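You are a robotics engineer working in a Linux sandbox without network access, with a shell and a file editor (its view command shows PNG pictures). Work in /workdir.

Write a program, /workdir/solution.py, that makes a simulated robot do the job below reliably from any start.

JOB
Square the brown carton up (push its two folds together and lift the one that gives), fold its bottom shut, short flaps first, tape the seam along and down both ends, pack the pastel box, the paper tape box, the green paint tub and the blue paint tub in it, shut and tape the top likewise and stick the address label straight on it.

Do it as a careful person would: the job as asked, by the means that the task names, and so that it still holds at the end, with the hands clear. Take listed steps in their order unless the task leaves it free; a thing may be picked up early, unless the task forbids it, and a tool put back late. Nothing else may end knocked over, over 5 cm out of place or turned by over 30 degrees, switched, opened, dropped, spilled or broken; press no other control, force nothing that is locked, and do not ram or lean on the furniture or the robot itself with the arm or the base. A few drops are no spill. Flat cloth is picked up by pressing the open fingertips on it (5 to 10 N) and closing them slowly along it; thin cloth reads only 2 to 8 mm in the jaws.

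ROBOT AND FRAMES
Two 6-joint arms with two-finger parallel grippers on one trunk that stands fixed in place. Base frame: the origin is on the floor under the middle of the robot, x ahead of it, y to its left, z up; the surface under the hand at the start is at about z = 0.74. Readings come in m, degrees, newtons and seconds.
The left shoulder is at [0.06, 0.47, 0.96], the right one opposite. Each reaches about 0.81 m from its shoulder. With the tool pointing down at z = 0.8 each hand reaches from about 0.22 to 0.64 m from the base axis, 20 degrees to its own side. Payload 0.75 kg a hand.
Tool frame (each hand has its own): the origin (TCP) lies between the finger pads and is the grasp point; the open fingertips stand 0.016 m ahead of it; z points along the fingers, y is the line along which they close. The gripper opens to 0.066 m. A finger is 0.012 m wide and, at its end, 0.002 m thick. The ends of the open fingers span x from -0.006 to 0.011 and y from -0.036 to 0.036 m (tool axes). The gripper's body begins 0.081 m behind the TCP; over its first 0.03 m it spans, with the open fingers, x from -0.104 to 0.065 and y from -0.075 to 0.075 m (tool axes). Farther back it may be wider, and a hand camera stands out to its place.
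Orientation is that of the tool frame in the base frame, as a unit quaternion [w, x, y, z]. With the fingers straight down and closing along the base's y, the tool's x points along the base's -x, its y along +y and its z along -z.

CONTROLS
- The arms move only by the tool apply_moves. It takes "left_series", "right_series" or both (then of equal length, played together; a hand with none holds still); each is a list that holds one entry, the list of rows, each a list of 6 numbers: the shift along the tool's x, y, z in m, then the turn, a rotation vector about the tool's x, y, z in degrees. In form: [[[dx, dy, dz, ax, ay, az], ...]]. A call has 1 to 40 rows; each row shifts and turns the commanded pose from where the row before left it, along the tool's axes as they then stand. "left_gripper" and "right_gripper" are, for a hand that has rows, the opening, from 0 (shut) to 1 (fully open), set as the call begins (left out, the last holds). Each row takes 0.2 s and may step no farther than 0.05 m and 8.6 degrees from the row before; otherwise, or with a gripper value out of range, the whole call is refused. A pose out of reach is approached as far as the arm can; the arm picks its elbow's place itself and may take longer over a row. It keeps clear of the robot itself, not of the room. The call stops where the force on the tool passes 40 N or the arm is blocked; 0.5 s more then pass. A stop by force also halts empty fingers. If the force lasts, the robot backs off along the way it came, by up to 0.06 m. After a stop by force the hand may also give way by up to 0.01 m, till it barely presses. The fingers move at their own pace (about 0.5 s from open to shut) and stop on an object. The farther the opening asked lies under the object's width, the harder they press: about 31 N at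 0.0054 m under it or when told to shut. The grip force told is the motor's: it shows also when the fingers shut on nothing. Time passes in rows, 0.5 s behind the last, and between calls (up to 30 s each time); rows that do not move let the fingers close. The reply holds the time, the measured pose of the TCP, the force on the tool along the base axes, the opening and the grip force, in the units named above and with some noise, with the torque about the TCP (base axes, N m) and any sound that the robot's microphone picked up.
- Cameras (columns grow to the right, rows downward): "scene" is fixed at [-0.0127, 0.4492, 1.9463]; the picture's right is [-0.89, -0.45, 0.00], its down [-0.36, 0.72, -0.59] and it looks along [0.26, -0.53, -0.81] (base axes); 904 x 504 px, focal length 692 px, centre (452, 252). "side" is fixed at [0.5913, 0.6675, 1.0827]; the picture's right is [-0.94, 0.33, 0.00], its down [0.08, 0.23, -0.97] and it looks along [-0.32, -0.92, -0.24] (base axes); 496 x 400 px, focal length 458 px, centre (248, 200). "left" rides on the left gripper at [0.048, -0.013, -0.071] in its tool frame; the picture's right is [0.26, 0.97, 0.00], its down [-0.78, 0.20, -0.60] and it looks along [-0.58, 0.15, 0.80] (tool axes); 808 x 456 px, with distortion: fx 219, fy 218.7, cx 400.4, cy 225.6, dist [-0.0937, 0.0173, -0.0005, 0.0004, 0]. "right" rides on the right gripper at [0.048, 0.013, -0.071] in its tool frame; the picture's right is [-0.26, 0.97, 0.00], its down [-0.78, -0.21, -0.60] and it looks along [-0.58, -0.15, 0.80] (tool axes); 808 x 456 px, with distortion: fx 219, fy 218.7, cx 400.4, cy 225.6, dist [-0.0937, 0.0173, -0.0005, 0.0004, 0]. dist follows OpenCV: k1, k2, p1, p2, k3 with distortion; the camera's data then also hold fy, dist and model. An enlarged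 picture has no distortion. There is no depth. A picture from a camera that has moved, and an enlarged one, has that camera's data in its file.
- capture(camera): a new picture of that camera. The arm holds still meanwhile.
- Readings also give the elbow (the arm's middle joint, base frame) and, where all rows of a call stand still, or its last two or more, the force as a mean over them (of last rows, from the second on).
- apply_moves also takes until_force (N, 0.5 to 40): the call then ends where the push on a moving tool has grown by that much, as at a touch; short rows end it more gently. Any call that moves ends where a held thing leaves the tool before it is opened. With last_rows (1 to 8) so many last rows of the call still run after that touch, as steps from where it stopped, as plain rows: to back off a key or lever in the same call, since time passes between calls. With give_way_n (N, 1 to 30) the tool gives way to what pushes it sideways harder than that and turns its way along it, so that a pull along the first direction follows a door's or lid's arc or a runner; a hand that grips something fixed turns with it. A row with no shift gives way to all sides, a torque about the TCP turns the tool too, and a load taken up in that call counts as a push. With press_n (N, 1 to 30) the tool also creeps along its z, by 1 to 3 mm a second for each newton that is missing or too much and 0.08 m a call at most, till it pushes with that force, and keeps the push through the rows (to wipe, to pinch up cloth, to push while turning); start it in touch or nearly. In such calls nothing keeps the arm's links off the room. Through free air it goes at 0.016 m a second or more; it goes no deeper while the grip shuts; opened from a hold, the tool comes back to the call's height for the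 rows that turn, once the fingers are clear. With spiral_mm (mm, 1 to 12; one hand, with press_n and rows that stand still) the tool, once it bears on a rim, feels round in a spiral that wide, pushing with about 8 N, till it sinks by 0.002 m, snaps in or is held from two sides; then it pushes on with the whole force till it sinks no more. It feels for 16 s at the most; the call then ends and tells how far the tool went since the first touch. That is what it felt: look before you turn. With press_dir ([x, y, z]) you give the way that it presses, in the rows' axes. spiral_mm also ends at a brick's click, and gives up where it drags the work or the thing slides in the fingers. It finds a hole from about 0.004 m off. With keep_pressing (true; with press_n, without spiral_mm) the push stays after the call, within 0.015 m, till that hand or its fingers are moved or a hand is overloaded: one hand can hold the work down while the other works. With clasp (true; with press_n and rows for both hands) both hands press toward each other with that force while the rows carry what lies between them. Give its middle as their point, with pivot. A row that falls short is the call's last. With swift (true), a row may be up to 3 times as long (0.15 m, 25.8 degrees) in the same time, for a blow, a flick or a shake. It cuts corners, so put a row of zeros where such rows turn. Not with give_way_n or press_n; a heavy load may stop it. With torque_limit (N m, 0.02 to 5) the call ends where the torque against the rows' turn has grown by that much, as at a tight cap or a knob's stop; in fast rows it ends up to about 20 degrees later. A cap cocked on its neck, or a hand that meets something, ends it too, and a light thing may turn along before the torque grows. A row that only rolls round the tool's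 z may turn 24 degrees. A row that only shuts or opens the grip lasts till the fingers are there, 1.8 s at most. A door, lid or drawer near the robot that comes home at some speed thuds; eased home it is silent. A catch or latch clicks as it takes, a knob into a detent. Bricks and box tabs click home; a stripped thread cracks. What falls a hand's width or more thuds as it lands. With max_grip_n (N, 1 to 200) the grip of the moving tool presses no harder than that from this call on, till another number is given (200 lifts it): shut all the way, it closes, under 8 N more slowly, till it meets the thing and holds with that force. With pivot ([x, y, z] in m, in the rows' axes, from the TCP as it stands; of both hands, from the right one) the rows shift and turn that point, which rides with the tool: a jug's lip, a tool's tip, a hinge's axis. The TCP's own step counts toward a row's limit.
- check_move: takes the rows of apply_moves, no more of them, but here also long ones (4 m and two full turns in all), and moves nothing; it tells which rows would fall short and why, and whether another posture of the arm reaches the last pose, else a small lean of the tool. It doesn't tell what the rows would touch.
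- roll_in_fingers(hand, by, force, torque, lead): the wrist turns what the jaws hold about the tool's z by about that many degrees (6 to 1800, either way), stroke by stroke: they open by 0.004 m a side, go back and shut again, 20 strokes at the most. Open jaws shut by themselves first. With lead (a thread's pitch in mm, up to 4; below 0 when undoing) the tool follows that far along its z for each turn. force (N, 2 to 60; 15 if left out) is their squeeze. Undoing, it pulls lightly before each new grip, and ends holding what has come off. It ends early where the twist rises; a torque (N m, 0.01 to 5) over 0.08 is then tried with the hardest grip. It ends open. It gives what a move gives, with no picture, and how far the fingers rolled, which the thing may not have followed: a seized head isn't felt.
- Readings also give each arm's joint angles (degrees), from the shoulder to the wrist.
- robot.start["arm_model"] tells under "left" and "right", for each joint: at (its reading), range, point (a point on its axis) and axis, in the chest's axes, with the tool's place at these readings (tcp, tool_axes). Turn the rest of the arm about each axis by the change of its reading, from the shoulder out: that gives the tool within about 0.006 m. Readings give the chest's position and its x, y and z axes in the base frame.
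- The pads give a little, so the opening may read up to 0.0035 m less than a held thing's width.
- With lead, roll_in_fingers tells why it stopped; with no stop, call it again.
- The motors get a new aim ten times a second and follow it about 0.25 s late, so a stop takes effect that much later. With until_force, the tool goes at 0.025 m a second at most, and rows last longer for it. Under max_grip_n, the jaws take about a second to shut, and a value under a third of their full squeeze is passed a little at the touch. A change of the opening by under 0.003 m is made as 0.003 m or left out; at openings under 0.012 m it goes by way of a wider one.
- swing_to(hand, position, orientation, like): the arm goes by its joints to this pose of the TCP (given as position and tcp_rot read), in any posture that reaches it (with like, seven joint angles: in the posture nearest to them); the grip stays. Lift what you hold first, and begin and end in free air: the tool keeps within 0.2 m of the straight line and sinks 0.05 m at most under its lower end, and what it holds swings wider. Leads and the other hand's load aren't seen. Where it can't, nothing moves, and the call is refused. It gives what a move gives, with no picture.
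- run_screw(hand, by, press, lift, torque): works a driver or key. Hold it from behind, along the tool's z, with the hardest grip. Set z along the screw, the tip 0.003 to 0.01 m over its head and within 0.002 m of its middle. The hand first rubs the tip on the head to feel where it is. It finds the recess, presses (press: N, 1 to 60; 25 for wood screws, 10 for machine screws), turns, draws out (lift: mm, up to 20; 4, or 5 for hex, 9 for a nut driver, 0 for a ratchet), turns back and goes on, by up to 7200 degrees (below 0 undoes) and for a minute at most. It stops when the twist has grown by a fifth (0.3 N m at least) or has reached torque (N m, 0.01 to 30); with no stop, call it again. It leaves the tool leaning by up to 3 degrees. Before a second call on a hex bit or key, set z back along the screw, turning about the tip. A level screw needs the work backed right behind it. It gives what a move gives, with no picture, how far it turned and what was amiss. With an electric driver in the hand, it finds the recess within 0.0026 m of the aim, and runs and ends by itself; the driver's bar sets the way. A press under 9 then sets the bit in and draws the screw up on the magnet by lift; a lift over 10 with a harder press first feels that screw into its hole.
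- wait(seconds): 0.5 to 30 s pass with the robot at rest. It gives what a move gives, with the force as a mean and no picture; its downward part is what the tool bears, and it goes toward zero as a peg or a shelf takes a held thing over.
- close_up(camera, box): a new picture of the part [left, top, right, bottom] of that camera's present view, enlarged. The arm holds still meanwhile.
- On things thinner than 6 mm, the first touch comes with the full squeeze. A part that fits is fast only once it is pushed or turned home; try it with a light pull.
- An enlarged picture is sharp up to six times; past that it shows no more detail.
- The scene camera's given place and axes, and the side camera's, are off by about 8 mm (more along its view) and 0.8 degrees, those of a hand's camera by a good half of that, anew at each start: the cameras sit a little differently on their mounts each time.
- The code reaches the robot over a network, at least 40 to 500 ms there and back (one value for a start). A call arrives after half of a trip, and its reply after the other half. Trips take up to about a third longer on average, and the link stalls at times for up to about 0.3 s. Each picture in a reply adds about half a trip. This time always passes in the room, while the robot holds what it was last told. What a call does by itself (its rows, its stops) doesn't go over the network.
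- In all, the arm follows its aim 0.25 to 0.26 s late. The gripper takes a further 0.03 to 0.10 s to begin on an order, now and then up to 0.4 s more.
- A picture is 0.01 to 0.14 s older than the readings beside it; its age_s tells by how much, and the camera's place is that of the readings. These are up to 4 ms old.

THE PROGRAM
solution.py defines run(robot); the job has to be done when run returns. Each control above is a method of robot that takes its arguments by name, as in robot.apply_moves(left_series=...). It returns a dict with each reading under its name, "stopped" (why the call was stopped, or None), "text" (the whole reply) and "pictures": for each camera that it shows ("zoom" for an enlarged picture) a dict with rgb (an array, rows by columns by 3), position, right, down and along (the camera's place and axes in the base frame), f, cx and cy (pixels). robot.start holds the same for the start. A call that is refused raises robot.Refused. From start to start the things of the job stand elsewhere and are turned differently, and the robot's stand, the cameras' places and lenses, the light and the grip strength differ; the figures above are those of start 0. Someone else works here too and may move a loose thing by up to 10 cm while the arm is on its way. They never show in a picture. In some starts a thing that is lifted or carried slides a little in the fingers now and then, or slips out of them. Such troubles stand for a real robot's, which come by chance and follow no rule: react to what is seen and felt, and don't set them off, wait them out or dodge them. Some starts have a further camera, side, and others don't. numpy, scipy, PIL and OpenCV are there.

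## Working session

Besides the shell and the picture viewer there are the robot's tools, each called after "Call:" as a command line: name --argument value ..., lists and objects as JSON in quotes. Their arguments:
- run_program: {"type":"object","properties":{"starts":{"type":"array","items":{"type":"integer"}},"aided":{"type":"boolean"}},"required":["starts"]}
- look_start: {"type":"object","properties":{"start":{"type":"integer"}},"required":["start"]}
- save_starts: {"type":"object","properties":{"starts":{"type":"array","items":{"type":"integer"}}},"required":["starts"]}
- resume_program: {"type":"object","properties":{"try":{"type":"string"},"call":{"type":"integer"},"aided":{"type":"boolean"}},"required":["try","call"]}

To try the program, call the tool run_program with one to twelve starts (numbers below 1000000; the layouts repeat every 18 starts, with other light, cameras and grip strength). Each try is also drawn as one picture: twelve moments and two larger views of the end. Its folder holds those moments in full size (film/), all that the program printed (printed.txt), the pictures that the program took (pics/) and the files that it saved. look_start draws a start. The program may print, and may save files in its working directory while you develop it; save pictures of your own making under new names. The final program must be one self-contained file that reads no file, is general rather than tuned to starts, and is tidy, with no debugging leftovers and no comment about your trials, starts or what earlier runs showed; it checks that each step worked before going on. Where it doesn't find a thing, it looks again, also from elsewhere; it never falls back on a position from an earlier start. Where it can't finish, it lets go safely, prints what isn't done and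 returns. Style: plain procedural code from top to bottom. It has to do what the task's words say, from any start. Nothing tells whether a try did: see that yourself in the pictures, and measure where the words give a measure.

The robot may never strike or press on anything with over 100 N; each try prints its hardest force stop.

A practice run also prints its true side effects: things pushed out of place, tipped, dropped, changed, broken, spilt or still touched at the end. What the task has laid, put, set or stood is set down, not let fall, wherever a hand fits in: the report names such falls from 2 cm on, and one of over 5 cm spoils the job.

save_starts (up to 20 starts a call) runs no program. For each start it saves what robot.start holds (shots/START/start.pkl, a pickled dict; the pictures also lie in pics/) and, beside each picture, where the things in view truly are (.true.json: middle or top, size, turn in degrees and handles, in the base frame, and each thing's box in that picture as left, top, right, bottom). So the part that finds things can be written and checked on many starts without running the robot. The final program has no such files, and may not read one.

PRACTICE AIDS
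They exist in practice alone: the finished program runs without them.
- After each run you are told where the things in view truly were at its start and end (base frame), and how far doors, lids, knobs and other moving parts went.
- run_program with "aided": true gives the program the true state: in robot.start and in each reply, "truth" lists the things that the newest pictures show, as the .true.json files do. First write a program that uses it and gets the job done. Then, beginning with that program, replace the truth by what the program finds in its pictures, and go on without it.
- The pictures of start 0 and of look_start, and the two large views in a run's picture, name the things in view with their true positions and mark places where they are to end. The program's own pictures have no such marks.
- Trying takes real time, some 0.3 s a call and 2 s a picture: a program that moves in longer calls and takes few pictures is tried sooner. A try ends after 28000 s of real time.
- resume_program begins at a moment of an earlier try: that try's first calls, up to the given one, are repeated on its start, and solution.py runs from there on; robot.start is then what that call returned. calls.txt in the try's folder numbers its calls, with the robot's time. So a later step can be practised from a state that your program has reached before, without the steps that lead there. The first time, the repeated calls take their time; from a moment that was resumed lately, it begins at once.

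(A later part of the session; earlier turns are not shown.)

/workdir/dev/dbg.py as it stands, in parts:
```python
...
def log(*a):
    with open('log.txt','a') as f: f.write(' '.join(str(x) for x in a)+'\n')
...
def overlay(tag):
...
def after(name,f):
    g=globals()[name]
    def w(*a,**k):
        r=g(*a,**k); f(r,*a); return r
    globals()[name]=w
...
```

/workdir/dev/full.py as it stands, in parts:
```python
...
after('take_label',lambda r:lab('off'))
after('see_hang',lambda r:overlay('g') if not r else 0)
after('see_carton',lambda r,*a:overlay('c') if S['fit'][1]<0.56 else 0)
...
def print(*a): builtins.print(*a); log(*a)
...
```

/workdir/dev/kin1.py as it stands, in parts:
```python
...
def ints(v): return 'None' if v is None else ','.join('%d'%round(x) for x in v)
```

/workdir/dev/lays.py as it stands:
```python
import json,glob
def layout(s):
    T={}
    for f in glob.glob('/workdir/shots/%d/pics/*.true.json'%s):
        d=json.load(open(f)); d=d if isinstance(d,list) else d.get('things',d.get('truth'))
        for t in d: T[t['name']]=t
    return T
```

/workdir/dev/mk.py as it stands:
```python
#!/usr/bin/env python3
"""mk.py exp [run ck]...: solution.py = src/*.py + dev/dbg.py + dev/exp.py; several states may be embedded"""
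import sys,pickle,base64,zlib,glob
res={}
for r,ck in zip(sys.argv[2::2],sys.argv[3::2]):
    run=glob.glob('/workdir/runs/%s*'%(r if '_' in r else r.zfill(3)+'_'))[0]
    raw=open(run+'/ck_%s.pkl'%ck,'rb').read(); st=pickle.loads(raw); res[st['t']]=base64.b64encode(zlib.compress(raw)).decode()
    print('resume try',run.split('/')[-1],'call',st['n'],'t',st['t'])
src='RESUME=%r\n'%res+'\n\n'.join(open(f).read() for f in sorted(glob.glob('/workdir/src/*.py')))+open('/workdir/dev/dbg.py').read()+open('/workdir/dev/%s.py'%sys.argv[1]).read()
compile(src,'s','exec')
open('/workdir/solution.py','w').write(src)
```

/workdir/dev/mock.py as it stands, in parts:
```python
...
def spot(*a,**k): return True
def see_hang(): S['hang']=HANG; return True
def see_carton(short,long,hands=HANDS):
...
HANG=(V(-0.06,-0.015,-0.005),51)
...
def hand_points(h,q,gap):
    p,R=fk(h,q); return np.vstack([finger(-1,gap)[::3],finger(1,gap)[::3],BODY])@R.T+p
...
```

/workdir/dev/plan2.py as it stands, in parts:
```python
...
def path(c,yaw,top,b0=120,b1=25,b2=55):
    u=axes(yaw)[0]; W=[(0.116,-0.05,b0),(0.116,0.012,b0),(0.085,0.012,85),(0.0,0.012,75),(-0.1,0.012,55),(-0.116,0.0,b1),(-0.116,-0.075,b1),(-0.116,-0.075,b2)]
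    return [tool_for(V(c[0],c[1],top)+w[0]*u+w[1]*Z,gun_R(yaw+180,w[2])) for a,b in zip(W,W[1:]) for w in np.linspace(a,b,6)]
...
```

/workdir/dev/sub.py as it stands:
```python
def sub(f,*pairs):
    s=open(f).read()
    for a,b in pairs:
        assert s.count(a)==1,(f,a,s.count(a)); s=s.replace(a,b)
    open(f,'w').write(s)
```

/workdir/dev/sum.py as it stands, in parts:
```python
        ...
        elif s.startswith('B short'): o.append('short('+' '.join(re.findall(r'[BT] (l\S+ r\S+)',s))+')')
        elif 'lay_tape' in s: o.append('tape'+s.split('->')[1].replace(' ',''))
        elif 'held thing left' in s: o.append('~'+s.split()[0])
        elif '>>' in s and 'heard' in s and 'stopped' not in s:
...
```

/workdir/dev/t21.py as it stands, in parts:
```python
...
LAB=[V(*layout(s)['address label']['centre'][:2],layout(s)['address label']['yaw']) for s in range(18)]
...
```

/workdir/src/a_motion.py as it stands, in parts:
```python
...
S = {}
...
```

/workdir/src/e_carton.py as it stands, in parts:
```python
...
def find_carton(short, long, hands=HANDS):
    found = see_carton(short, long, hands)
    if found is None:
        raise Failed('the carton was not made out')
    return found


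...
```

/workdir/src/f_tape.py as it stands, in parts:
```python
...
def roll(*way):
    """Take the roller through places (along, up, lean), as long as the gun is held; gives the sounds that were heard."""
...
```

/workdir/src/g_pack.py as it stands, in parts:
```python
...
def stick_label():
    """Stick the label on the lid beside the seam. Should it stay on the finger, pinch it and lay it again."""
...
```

```bash
cd /workdir && cat src/c_goods.py
```

```text
# ----------------------------------------------------------- getting ready

SIDE = {'left': 1, 'right': -1}
BITE, SLACK = 0.013, 0.015
BODY = np.array([V(x, y, z) for x, z in ((0.045, -0.05), (0.068, -0.055), (-0.104, -0.095)) for y in (-0.03, 0, 0.03)])
# Length, width and height of the goods, and where they wait on the robot's stand.
GOODS = {
    'pastel box': (0.09, 0.052, 0.02, (0.02, 0.04)),
    'paper tape box': (0.085, 0.048, 0.03, (0.1, 0.04)),
    'green paint tub': (0.044, 0.044, 0.041, (0.02, -0.07)),
    'blue paint tub': (0.044, 0.044, 0.041, (0.1, -0.07)),
}
# Poses (x, y, z, yaw, pitch, roll) that see the flat carton from all round, with every joint moving.
VIEWS = {
    'right': [(0.42, -0.25, 0.95, 140, 20, -30), (0.26, -0.46, 0.96, 60, 45, 15), (0.27, -0.47, 0.98, 55, 45, 165),
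              (0.2, -0.24, 0.96, 10, 45, 45), (0.26, -0.03, 0.95, -40, 45, -30), (0.21, -0.07, 0.96, -40, 45, 150)],
    'left': [(0.45, 0.12, 0.96, -105, 55, 0), (0.23, 0.18, 1.02, -75, 60, -30), (0.24, -0.03, 0.95, -50, 45, 135),
             (0.21, -0.1, 0.95, -25, 50, 0), (0.29, 0.1, 0.97, -75, 60, -135), (0.43, 0.17, 0.97, -100, 65, 180)],
}


def base_of(name):
    return STAND if S['seen', name][0] < STAND_EDGE else TABLE


def carry_height():
    return 0.98 if ('seen', 'carton') in S else 0.935


def stretch(h, p, R):
    return np.linalg.norm(p - 0.2 * R[:, 2] - shoulder(h))


def reach_pitch(h, point):
    """How far the fingers must rise from straight down to reach a point."""
    return np.clip(250 * (np.linalg.norm((point - shoulder(h))[:2]) - 0.52), 0, 40)


def elbow_out(h, p, R):
    q = ik(h, p, R)
    return q is not None and q[1] < -25 and SIDE[h] * (chain(h, q)[0] - shoulder(h))[1] > 0.075


def drawn_in(h, p, R):
    """The pose, moved level toward the shoulder as far as the arm needs, or away from it where the elbow would stick out behind."""
    inward = -axes(heading(p - 0.2 * R[:, 2] - shoulder(h)))[0]
    while stretch(h, p, R) > 0.59:
        p = p + 0.005 * inward
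    while stretch(h, p, R) < 0.4 and elbow_out(h, p, R):
        p = p - 0.005 * inward
    return p, R


def rise(h, z, **options):
    p, R = goal(h)
    if p[2] < z - 0.005:
        go(h, drawn_in(h, V(*p[:2], z), R), **options)


def rest(*hands):
    for h in hands:
        home = V(0.3, 0.36 * SIDE[h], 1.05)
        if np.linalg.norm(goal(h)[0] - home) > 0.005:
            rise(h, 1.0)
            swing(h, (home, aim(-20 * SIDE[h])), grip=OPEN)


def look_at(h, point, distance, yaw, pitch, roll=0):
    R = aim(yaw, pitch, roll)
    swing(h, drawn_in(h, point - distance * R[:, 2], R))
    return picture(h)


def get_ready():
    """Calibrate arms and cameras on the flat carton."""
    for attempt in range(3):
        rest(*HANDS)
        pics = [picture('scene')]
        for h, views in VIEWS.items():
            for view in views:
                swing(h, (V(*view[:3]), aim(*view[3:])))
                pics.append(picture(h))
            rest(h)
        S['seen', 'flat carton'], share = calibrate(pics)
        wait(0.5)
        relax(*HANDS)
        if share > 0.6:
            return
    raise Failed('the flat carton was not made out')


def survey(names, attempt=0):
    """Find the rough places of things on the table or the stand."""
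    rest('right')
    rise('left', 1.0)
    pics = [picture('scene')]
    areas = [(TABLE, (STAND_EDGE, -0.35), (0.68, 0.3))] + [(STAND, (-0.12, -0.3), (STAND_EDGE, 0.25))] * (attempt > 0)
    for x, y in [(0.44, 0.1), (0.28, 0.0)] + [(0.33, -0.13), (0.1, 0.0)] * (attempt > 0):
        pics.append(look_at('left', V(x, y, TABLE), 0.28, -20 - 25 * (attempt % 3), 15 * (x > 0.4) + 10 * (attempt % 2)))
    for name in names:
        S['seen', name] = max((match(pics, name, *area, TOPS[name][3], 0.003) for area in areas), key=lambda found: found[0])[1]


# --------------------------------------------------------------- the goods

def clearance(points, name):
    """How near some points come to the stand, the label, its feeder, the carton and the other goods."""
    label = S['seen', 'address label']
    blocks = [(V(0, 0, 0), 2 * STAND_EDGE, 1.0, STAND - TABLE), (label, 0.06, 0.09, 0.08), (label + 0.038 * axes(label[2])[1], 0.12, 0.118, 0.08)]
    blocks += [(S['seen', other], *GOODS[other][:2], GOODS[other][2] + base_of(other) - TABLE) for other in GOODS if other != name]
    if ('seen', 'carton') in S:
        blocks += [(S['seen', 'carton'], 0.21, 0.15, 0.175), (S['seen', 'carton'], 0.2, 0.25, 0.15)]
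    else:
        blocks += [(S['seen', 'flat carton'] + 0.07 * axes(S['seen', 'flat carton'][2])[0], 0.34, 0.24, 0.006)]
    gaps = []
    for at, length, width, height in blocks:
        x, y, z = ((points - V(*at[:2], TABLE)) @ rot(Z, at[2])).T
        gaps.append(np.maximum(np.hypot(x, y) - width / 2 if length == width else oblong(x, y, length, width), z - height).min())
    return min(gaps)


def hand_room(h, p, R, gap, name):
    """The room round the hand in a pose, or None out of reach. The controller keeps the pose that it reads off the stand."""
    q = ik(h, p, R)
    if q is None or abs(q[5]) > 155 or q[4] < 8 or stretch(h, p + 0.05 * Z, R) > 0.594:
        return None
    hand = np.vstack([finger(-1, gap), finger(1, gap), BODY])
    p1, R1 = fk(h, q - S['offset', h])
    x, _, z = (hand @ R1.T + p1).T
    return min(clearance(hand @ R.T + p, name), np.maximum(x - STAND_EDGE, z - STAND).min() - 0.004)


def parking(h, name, pitch):
    """A pose in reach that sets a thing, taken at this pitch, down in its place on the stand."""
    _, width, height, slot = GOODS[name]
    for turn in (0,) if 'box' in name else (0, 45, -45, 90, -90, 135, -135):
        pose = put(V(*slot, STAND + height - BITE), aim(turn - 90 * SIDE[h], pitch))
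        if hand_room(h, *pose, width, name) is not None:
            return pose
    return None


def plan_grip(name, at):
    """The room that the hand has when a thing at this place is best taken, and which hand that is, its pitch and its axes."""
    _, width, height, _ = GOODS[name]
    tip = V(*at[:2], (STAND if at[0] < STAND_EDGE else TABLE) + height - BITE)
    best = np.inf, (-1, None, 0, None)
    for h in HANDS:
        out = heading(tip - shoulder(h))
        ways = (at[2], at[2] + 180) if 'box' in name else out + np.arange(-90, 91, 15)
        pitches = [pitch for pitch in range(-25, 36, 5) if parking(h, name, pitch)]
        for tilt, pitch, way in product((0, -6, 6), pitches, ways):
            cost = abs(pitch) + 0.1 * abs(wrap(way - out)) + 2 * abs(tilt)
            p, R = put(tip, rot(axes(way)[0], tilt) @ aim(way, pitch))
            room = hand_room(h, p, R, width + SLACK, name) if cost < best[0] else None
            if room is not None:
                best = min(best, (cost + 5000 * max(0.008 - room, 0), (room, h, pitch, R)), key=lambda plan: plan[0])
    return best[1]


def slide(h, start, end, force, grip, part=TIP):
    """Press on a thing at one (point, axes) and draw it over the table to another."""
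    swing(h, drawn_in(h, *put(V(*start[0][:2], carry_height()), start[1])), grip=grip)
    go(h, put(start[0] + 0.012 * Z, start[1], part))
    settle(h)
    go(h, put(*start, part), step=0.005)
    S['push', h] = -force * Z
    go(h)
    go(h, put(*end, part), step=0.008, turn=2)
    S['push', h] = 0 * Z
    shift(h, 0.04 * Z, step=0.01)
    rise(h, carry_height())


def pull_clear(h, name):
    """Draw a box that is hemmed in to where the hand has more room."""
    (length, width, height, _), at = GOODS[name], S['seen', name]
    rim = solid(V(-length, -width, 0) / 2, length * X, width * Y, 0.004 * Z)[0] @ rot(Z, at[2]).T + V(*at[:2], TABLE)
    top = V(*at[:2], TABLE + height)
    steps = [size * axes(way)[0] for size in (0.025, 0.045) for way in range(0, 360, 30)]
    step = max(steps, key=lambda d: min(plan_grip(name, at + d)[0], clearance(rim + d, name), 0.015))
    R = aim(0, -15) if top[0] < 0.27 else aim(heading(top - shoulder(h)), reach_pitch(h, top + step))
    slide(h, (top, R), (top + step, R), 5, 0)
    S['seen', name] = at + step


def find(h, name, base, attempt):
    """Look at a thing from close by, following it till it lies before the fingers."""
    for _ in range(3):
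        top = V(*S['seen', name][:2], base + TOPS[name][2])
        pitch = reach_pitch(h, top) + 15 * (attempt % 2)
        if not spot([look_at(h, top, 0.15, heading(top - shoulder(h)) + 30 * (attempt % 3) * SIDE[h], pitch)], name, base):
            return False
        if np.linalg.norm(S['seen', name][:2] - top[:2]) < 0.06:
            return True
    return False


def holds(h, width):
    return abs(S['gap', h] - width + 0.001) < 0.004


def grasp(h, name, R, attempt):
    """Check a thing's place from just above it, take it and lift it. False if it has moved or did not come along.

    Glare may spoil this one view each time, so later attempts make do with the look that went just before."""
    _, width, height, _ = GOODS[name]
    before, base = S['seen', name], base_of(name)
    above = put(V(*before[:2], base + height + 0.03), R)
    swing(h, drawn_in(h, V(*above[0][:2], carry_height()), above[1]), grip=width + SLACK)
    go(h, above)
    if (spot([picture(h)], name, base, 0.03) or attempt > 2) and np.linalg.norm(S['seen', name][:2] - before[:2]) < 0.015:
        x, y, yaw = S['seen', name]
        p, R = put(V(x, y, base + height - BITE), rot(Z, wrap(yaw - before[2], 180)) @ R)
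        go(h, (p + 0.025 * Z, R))
        settle(h)
        go(h, (p, R), step=0.01)
        if lag(h)[2] < 0.007:
            go(h, grip=0, hold=4, max_grip_n=12)
            if holds(h, width):
                go(h, (p + 0.05 * Z, R), step=0.01)
                rise(h, carry_height())
                if holds(h, width):
                    S['taken'] = {h: (p, R)}
                    return True
        go(h, grip=width + SLACK, hold=1)
    rise(h, carry_height())
    return False


def release(h, gap):
    go(h, grip=gap, hold=2)
    S['taken'] = {}


def park(name):
    """Set one of the goods on the stand, out of the carton's way."""
    _, width, _, slot = GOODS[name]
    for attempt in range(8):
        h = min(HANDS, key=lambda h: np.linalg.norm(S['seen', name][:2] - shoulder(h)[:2]))
        rest(*set(HANDS) - {h})
        if not find(h, name, base_of(name), attempt):
            survey([name], attempt + 1)
            continue
        room, hand, pitch, R = plan_grip(name, S['seen', name])
        if room < 0.004 and 'box' in name and attempt < 4:
            pull_clear(h, name)
            continue
        if hand is None:
            break
        h = hand
        rest(*set(HANDS) - {h})
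        if not grasp(h, name, R, attempt):
            continue
        p, R = parking(h, name, pitch)
        swing(h, drawn_in(h, V(*p[:2], carry_height()), R))
        if not holds(h, width):
            release(h, OPEN)
            survey([name], attempt + 1)
            continue
        go(h, (p + 0.015 * Z, R))
        settle(h)
        go(h, (p - 0.001 * Z, R), step=0.005)
        release(h, OPEN)
        rise(h, carry_height())
        S['seen', name] = V(*slot, 90)
        return
    raise Failed('the %s could not be taken' % name)


def clear_table():
    """Set the goods aside, the tall ones first, but one that is hemmed in only after its neighbours."""
    if not any(find_gun(attempt) for attempt in range(3)):
        raise Failed('the tape gun was not found')
    survey(list(GOODS) + ['address label'])
    waiting = sorted(GOODS, key=lambda name: -GOODS[name][2])
    while waiting:
        name = max(waiting, key=lambda name: min(plan_grip(name, S['seen', name])[0], 0.005))
        park(name)
        waiting.remove(name)
    rest(*HANDS)
```

```bash
cd /workdir && python3 - <<'E'
import sys; sys.path.insert(0,'dev')
from sub import sub
sub('dev/mock.py',("def see_hang(): S['hang']=HANG; return True","def see_hang(r): S['hang']=HANG; return True\n_roll=roll\ndef roll(*way):\n    _roll(*way); side=1 if way[-1][0]>0 else -1\n    wall=way[-1][1]<-0.005 and abs(way[-1][0])<0.11\n    return [] if wall and S['into']<(0.042 if side>0 else 0.028) else ['rip']"))
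sub('dev/full.py',("after('see_hang',lambda r:overlay('g') if not r else 0)","after('see_hang',lambda r,*a:(overlay('g') if not r else 0,log('        hang',ints(S['hang'][0]*1000),'%.1f'%S['hang'][1])))\ntrace_roll()"))
sub('dev/sum.py',("elif 'lay_tape' in s: o.append('tape'+s.split('->')[1].replace(' ',''))","elif 'lay_tape' in s: o.append('tape'+s.split('->')[1].replace(' ',''))\n        elif ' roll ' in ' '+s and s.split()[1]=='roll': o.append(s.split()[3].replace('-','.'))"))
E
cat dev/kin1.py | head -20; time python3 dev/t21.py
```

```text
import glob
for _f in sorted(glob.glob('/workdir/src/*.py')): exec(compile(open(_f).read(),_f,'exec'))
for _h in HANDS: S['offset',_h],S['trim',_h],S['load',_h],S['mount',_h]=np.zeros(6),np.zeros(6),0.0,np.zeros(6)
for _h in HANDS: S['push',_h]=np.zeros(3)
np.set_printoptions(suppress=True,linewidth=200)
def ints(v): return 'None' if v is None else ','.join('%d'%round(x) for x in v)
[  0.31  -0.12 -15.  ] [  0.342  -0.13  -27.   ]
push_folds     l str 443 lim q2 23 q5 22 jump 10 z 738 l11 10 l13 17 | r str 373 lim q3 35 q5 35 jump 7 z 745 gun -6
stand_up       l str 468 lim q2 19 q5 28 jump 10 z 755 kit 7 l11 11 | r str 301 lim q2 25 q5 60 jump 8 z 754 gun 0
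find_carton    l str 406 lim q3 70 q5 40 jump 0 z 1022 | r str 262 lim q3 37 q5 66 jump 0 z 1022
fold_short     l str 557 lim q2 34 q5 44 jump 6 z 865 | r str 382 lim q3 39 q5 45 jump 6 z 865
find_carton    l str 538 lim q2 46 q5 40 jump 8 z 997 | r str 371 lim q3 37 q5 64 jump 7 z 996
bring_carton   l str 394 lim q3 67 q5 39 jump 4 z 1022 | r str 453 lim q3 40 q5 59 jump 10 z 933
fold_long      l str 508 lim q2 34 q5 42 jump 6 z 910 | r str 299 lim q3 31 q5 30 jump 8 z 910
find_carton    l str 501 lim q2 50 q5 39 jump 7 z 1022 | r str 284 lim q3 40 q5 48 jump 8 z 1022
take_gun       r str 368 lim q6 25 q5 20 jump 7 z 749 WALL -658
find_carton    l str 394 lim q3 67 q5 39 jump 0 z 1022
lay_tape       l str 581 lim q2 26 q5 42 jump 12 z 911 | r str 578 lim q5 30 q5 50 jump 7 z 955 WALL -652 pole 144
lay_gun        r str 423 lim q6 23 q5 19 jump 7 z 749 WALL -661
find_carton    l str 486 lim q2 53 q5 39 jump 7 z 1010 | r str 371 lim q6 31 q5 46 jump 7 z 873 WALL -661
flip           l str 470 lim q2 20 q5 26 jump 9 z 752 l11 12 l13 16 | r str 287 lim q3 23 q5 48 jump 8 z 753
find_carton    l str 361 lim q3 59 q5 26 jump 0 z 953 | r str 211 lim q3 27 q5 48 jump 0 z 953
splay          l str 565 lim q2 22 q5 26 jump 20 z 787 | r str 387 lim q3 22 q5 23 jump 11 z 787
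find_carton    l str 375 lim q3 63 q5 26 jump 0 z 953 | r str 227 lim q3 30 q5 49 jump 0 z 953
pack           l str 392 lim q5 38 q5 31 jump 6 z 979 | r str 566 lim q5 31 q5 34 jump 13 z 750 stand 4
pack           r str 570 lim q5 29 q5 35 jump 9 z 757 stand 14
pack           r str 498 lim q2 39 q5 44 jump 6 z 798
pack           r str 489 lim q5 40 q5 39 jump 6 z 798
find_carton    l str 384 lim q5 43 q5 26 jump 6 z 953 | r str 429 lim q3 30 q5 48 jump 7 z 953
fold_short     l str 564 lim q2 22 q5 28 jump 6 z 796 stand 12 | r str 568 lim q5 28 q5 49 jump 12 z 796
find_carton    l str 555 lim q2 34 q5 26 jump 6 z 928 | r str 519 lim q3 30 q5 49 jump 10 z 928
fold_long      l str 562 lim q2 14 q5 31 jump 6 z 841 | r str 249 lim q6 13 q5 22 jump 15 z 841
find_carton    l str 547 lim q2 31 q5 26 jump 6 z 953 | r str 229 lim q3 29 q5 28 jump 7 z 953
take_gun       r str 368 lim q6 25 q5 20 jump 7 z 749 WALL -658
find_carton    l str 375 lim q3 63 q5 26 jump 0 z 953
lay_tape       l str 568 lim q2 17 q5 29 jump 8 z 842 | r str 524 lim q6 36 q5 39 jump 7 z 931 WALL -653 pole 133
lay_gun        r str 402 lim q6 23 q5 19 jump 7 z 749 WALL -661
find_carton    l str 539 lim q2 33 q5 26 jump 7 z 940 | r str 327 lim q3 30 q5 46 jump 7 z 876 WALL -661Traceback (most recent call last):
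  File "/workdir/dev/t21.py", line 22, in <module>
    trial('label %d'%k,stick_label,blocks={'kit':B['kit'],'pil':B['pil'],'f':B['f%d'%k],'box':(b,0.207,0.147,0.838)}); drive=_d
    ~~~~~^^^^^^^^^^^^^^^^^^^^^^^^^^^^^^^^^^^^^^^^^^^^^^^^^^^^^^^^^^^^^^^^^^^^^^^^^^^^^^^^^^^^^^^^^^^^^^^^^^^^^^^^^^^^
  File "<string>", line 54, in trial
  File "/workdir/src/g_pack.py", line 127, in stick_label
    held = take_label()
  File "/workdir/src/g_pack.py", line 82, in take_label
    left_over = match([picture('left')], 'address label', TABLE, V(x, y) - 0.03, V(x, y) + 0.03, [yaw], 0.002)[0]
                ~~~~~^^^^^^^^^^^^^^^^^^^^^^^^^^^^^^^^^^^^^^^^^^^^^^^^^^^^^^^^^^^^^^^^^^^^^^^^^^^^^^^^^^^^^^^^^
  File "/workdir/src/b_vision.py", line 216, in match
    maps = {kind: from_above(pics, kind, points) for pattern in patterns for kind, _, _ in pattern(x, y)}
                  ~~~~~~~~~~^^^^^^^^^^^^^^^^^^^^
  File "/workdir/src/b_vision.py", line 202, in from_above
    uv = np.float32(project(pic, points))
                    ~~~~~~~^^^^^^^^^^^^^
  File "/workdir/src/b_vision.py", line 50, in project
    w = (points - pic['eye']) @ pic['lens'].T
                  ~~~^^^^^^^
TypeError: 'NoneType' object is not subscriptable

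real	0m1.978s
user	0m1.952s
sys	0m0.096s
```

```bash
cd /workdir && cat >> dev/mock.py <<'E'
def match(*a): return 0,None
E
cat >> dev/t21.py <<'E'
# left/right clearance while the label is laid
_d=drive; MIN=[1]
def drive(paths,grip={},**o):
    _d(paths,grip)
    if 'lay_label' in [f.name for f in __import__('traceback').extract_stack()]:
        A=hand_points('left',S['goal','left'],S['gap','left']); Bq=hand_points('right',S['goal','right'],S['gap','right'])
        MIN.append(np.linalg.norm(A[:,None]-Bq[None],axis=2).min())
for k in (0,3,7,11):
    find_carton(0,0); S['seen','address label']=LAB[k]; MIN[:]=[]; stick_label(); print(k,ints(np.array(MIN)*1000))
E
python3 dev/t21.py | tail -23
```

```text
find_carton    l str 539 lim q2 33 q5 26 jump 7 z 940 | r str 327 lim q3 30 q5 46 jump 7 z 876 WALL -661
label 0        l str 570 lim q2 21 q5 12 jump 10 z 777 f 2 box 3 | r str 533 lim q3 30 q5 46 jump 8 z 842 box 4
label 1        l str 521 lim q2 28 q5 9 jump 10 z 777 f 2 box 15 | r str 533 lim q3 30 q5 46 jump 8 z 842 box 4
label 2        l str 586 lim q2 13 q5 9 jump 12 z 777 f 2 | r str 533 lim q3 30 q5 46 jump 8 z 842 box 4
label 3        l str 548 lim q4 18 q5 31 jump 10 z 780 kit -6 pil -3 f 6 | r str 533 lim q3 30 q5 46 jump 8 z 842 box 4
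label 4        l str 542 lim q2 25 q5 12 jump 8 z 777 f 2 box 15 | r str 533 lim q3 30 q5 46 jump 8 z 842 box 4
label 5        l str 502 lim q2 29 q5 18 jump 7 z 779 kit -7 pil 15 f 3 | r str 533 lim q3 30 q5 46 jump 8 z 842 box 4
label 6        l str 529 lim q2 26 q5 15 jump 8 z 778 kit 14 f 2 | r str 533 lim q3 30 q5 46 jump 8 z 842 box 4
label 7        l str 572 lim q2 20 q5 9 jump 10 z 777 f 2 box 17 | r str 533 lim q3 30 q5 46 jump 8 z 842 box 4
label 8        l str 569 lim q4 15 q5 29 jump 12 z 778 kit -8 pil 2 f 5 | r str 533 lim q3 30 q5 46 jump 8 z 842 box 4
label 9        l str 538 lim q2 26 q5 14 jump 9 z 778 kit 0 pil 0 f 2 | r str 533 lim q3 30 q5 46 jump 8 z 842 box 4
label 10       l str 585 lim q2 17 q5 9 jump 13 z 777 f 2 | r str 533 lim q3 30 q5 46 jump 8 z 842 box 4
label 11       l str 526 lim q2 27 q5 9 jump 10 z 777 f 2 box 10 | r str 533 lim q3 30 q5 46 jump 8 z 842 box 4
label 12       l str 508 lim q2 29 q5 23 jump 7 z 779 kit 12 f 3 | r str 533 lim q3 30 q5 46 jump 8 z 842 box 4
label 13       l str 537 lim q2 26 q5 31 jump 8 z 781 kit 13 f 5 | r str 533 lim q3 30 q5 46 jump 8 z 842 box 4
label 14       l str 552 lim q2 23 q5 21 jump 10 z 779 f 3 | r str 533 lim q3 30 q5 46 jump 8 z 842 box 4
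label 15       l str 588 lim q2 18 q5 9 jump 13 z 777 f 2 box 7 | r str 533 lim q3 30 q5 46 jump 8 z 842 box 4
label 16       l str 527 lim q2 27 q5 9 jump 10 z 777 f 2 | r str 533 lim q3 30 q5 46 jump 8 z 842 box 4
label 17       l str 589 lim q2 16 q5 9 jump 14 z 777 f 2 box 10 | r str 533 lim q3 30 q5 46 jump 8 z 842 box 4
0 177,171,175,61,41,38,38,41,29,27,27,24,47,99,98,89,90,90,89,81,83,83,81,76,78,78,76,67,66,66,67,90,307
3 121,114,119,53,37,31,31,37,24,22,22,18,40,97,96,86,88,88,86,79,81,81,79,74,76,76,74,67,66,66,67,56,258
7 182,177,180,63,41,38,38,41,28,27,27,24,47,99,98,89,90,90,89,81,83,83,81,76,78,78,76,67,66,66,67,92,310
11 182,177,180,63,41,38,38,41,28,27,27,24,47,99,98,89,90,90,89,81,83,83,81,76,78,78,76,67,66,66,67,92,310
```

```bash
cd /workdir && python3 dev/mk.py full
```

```text
(no output)
```

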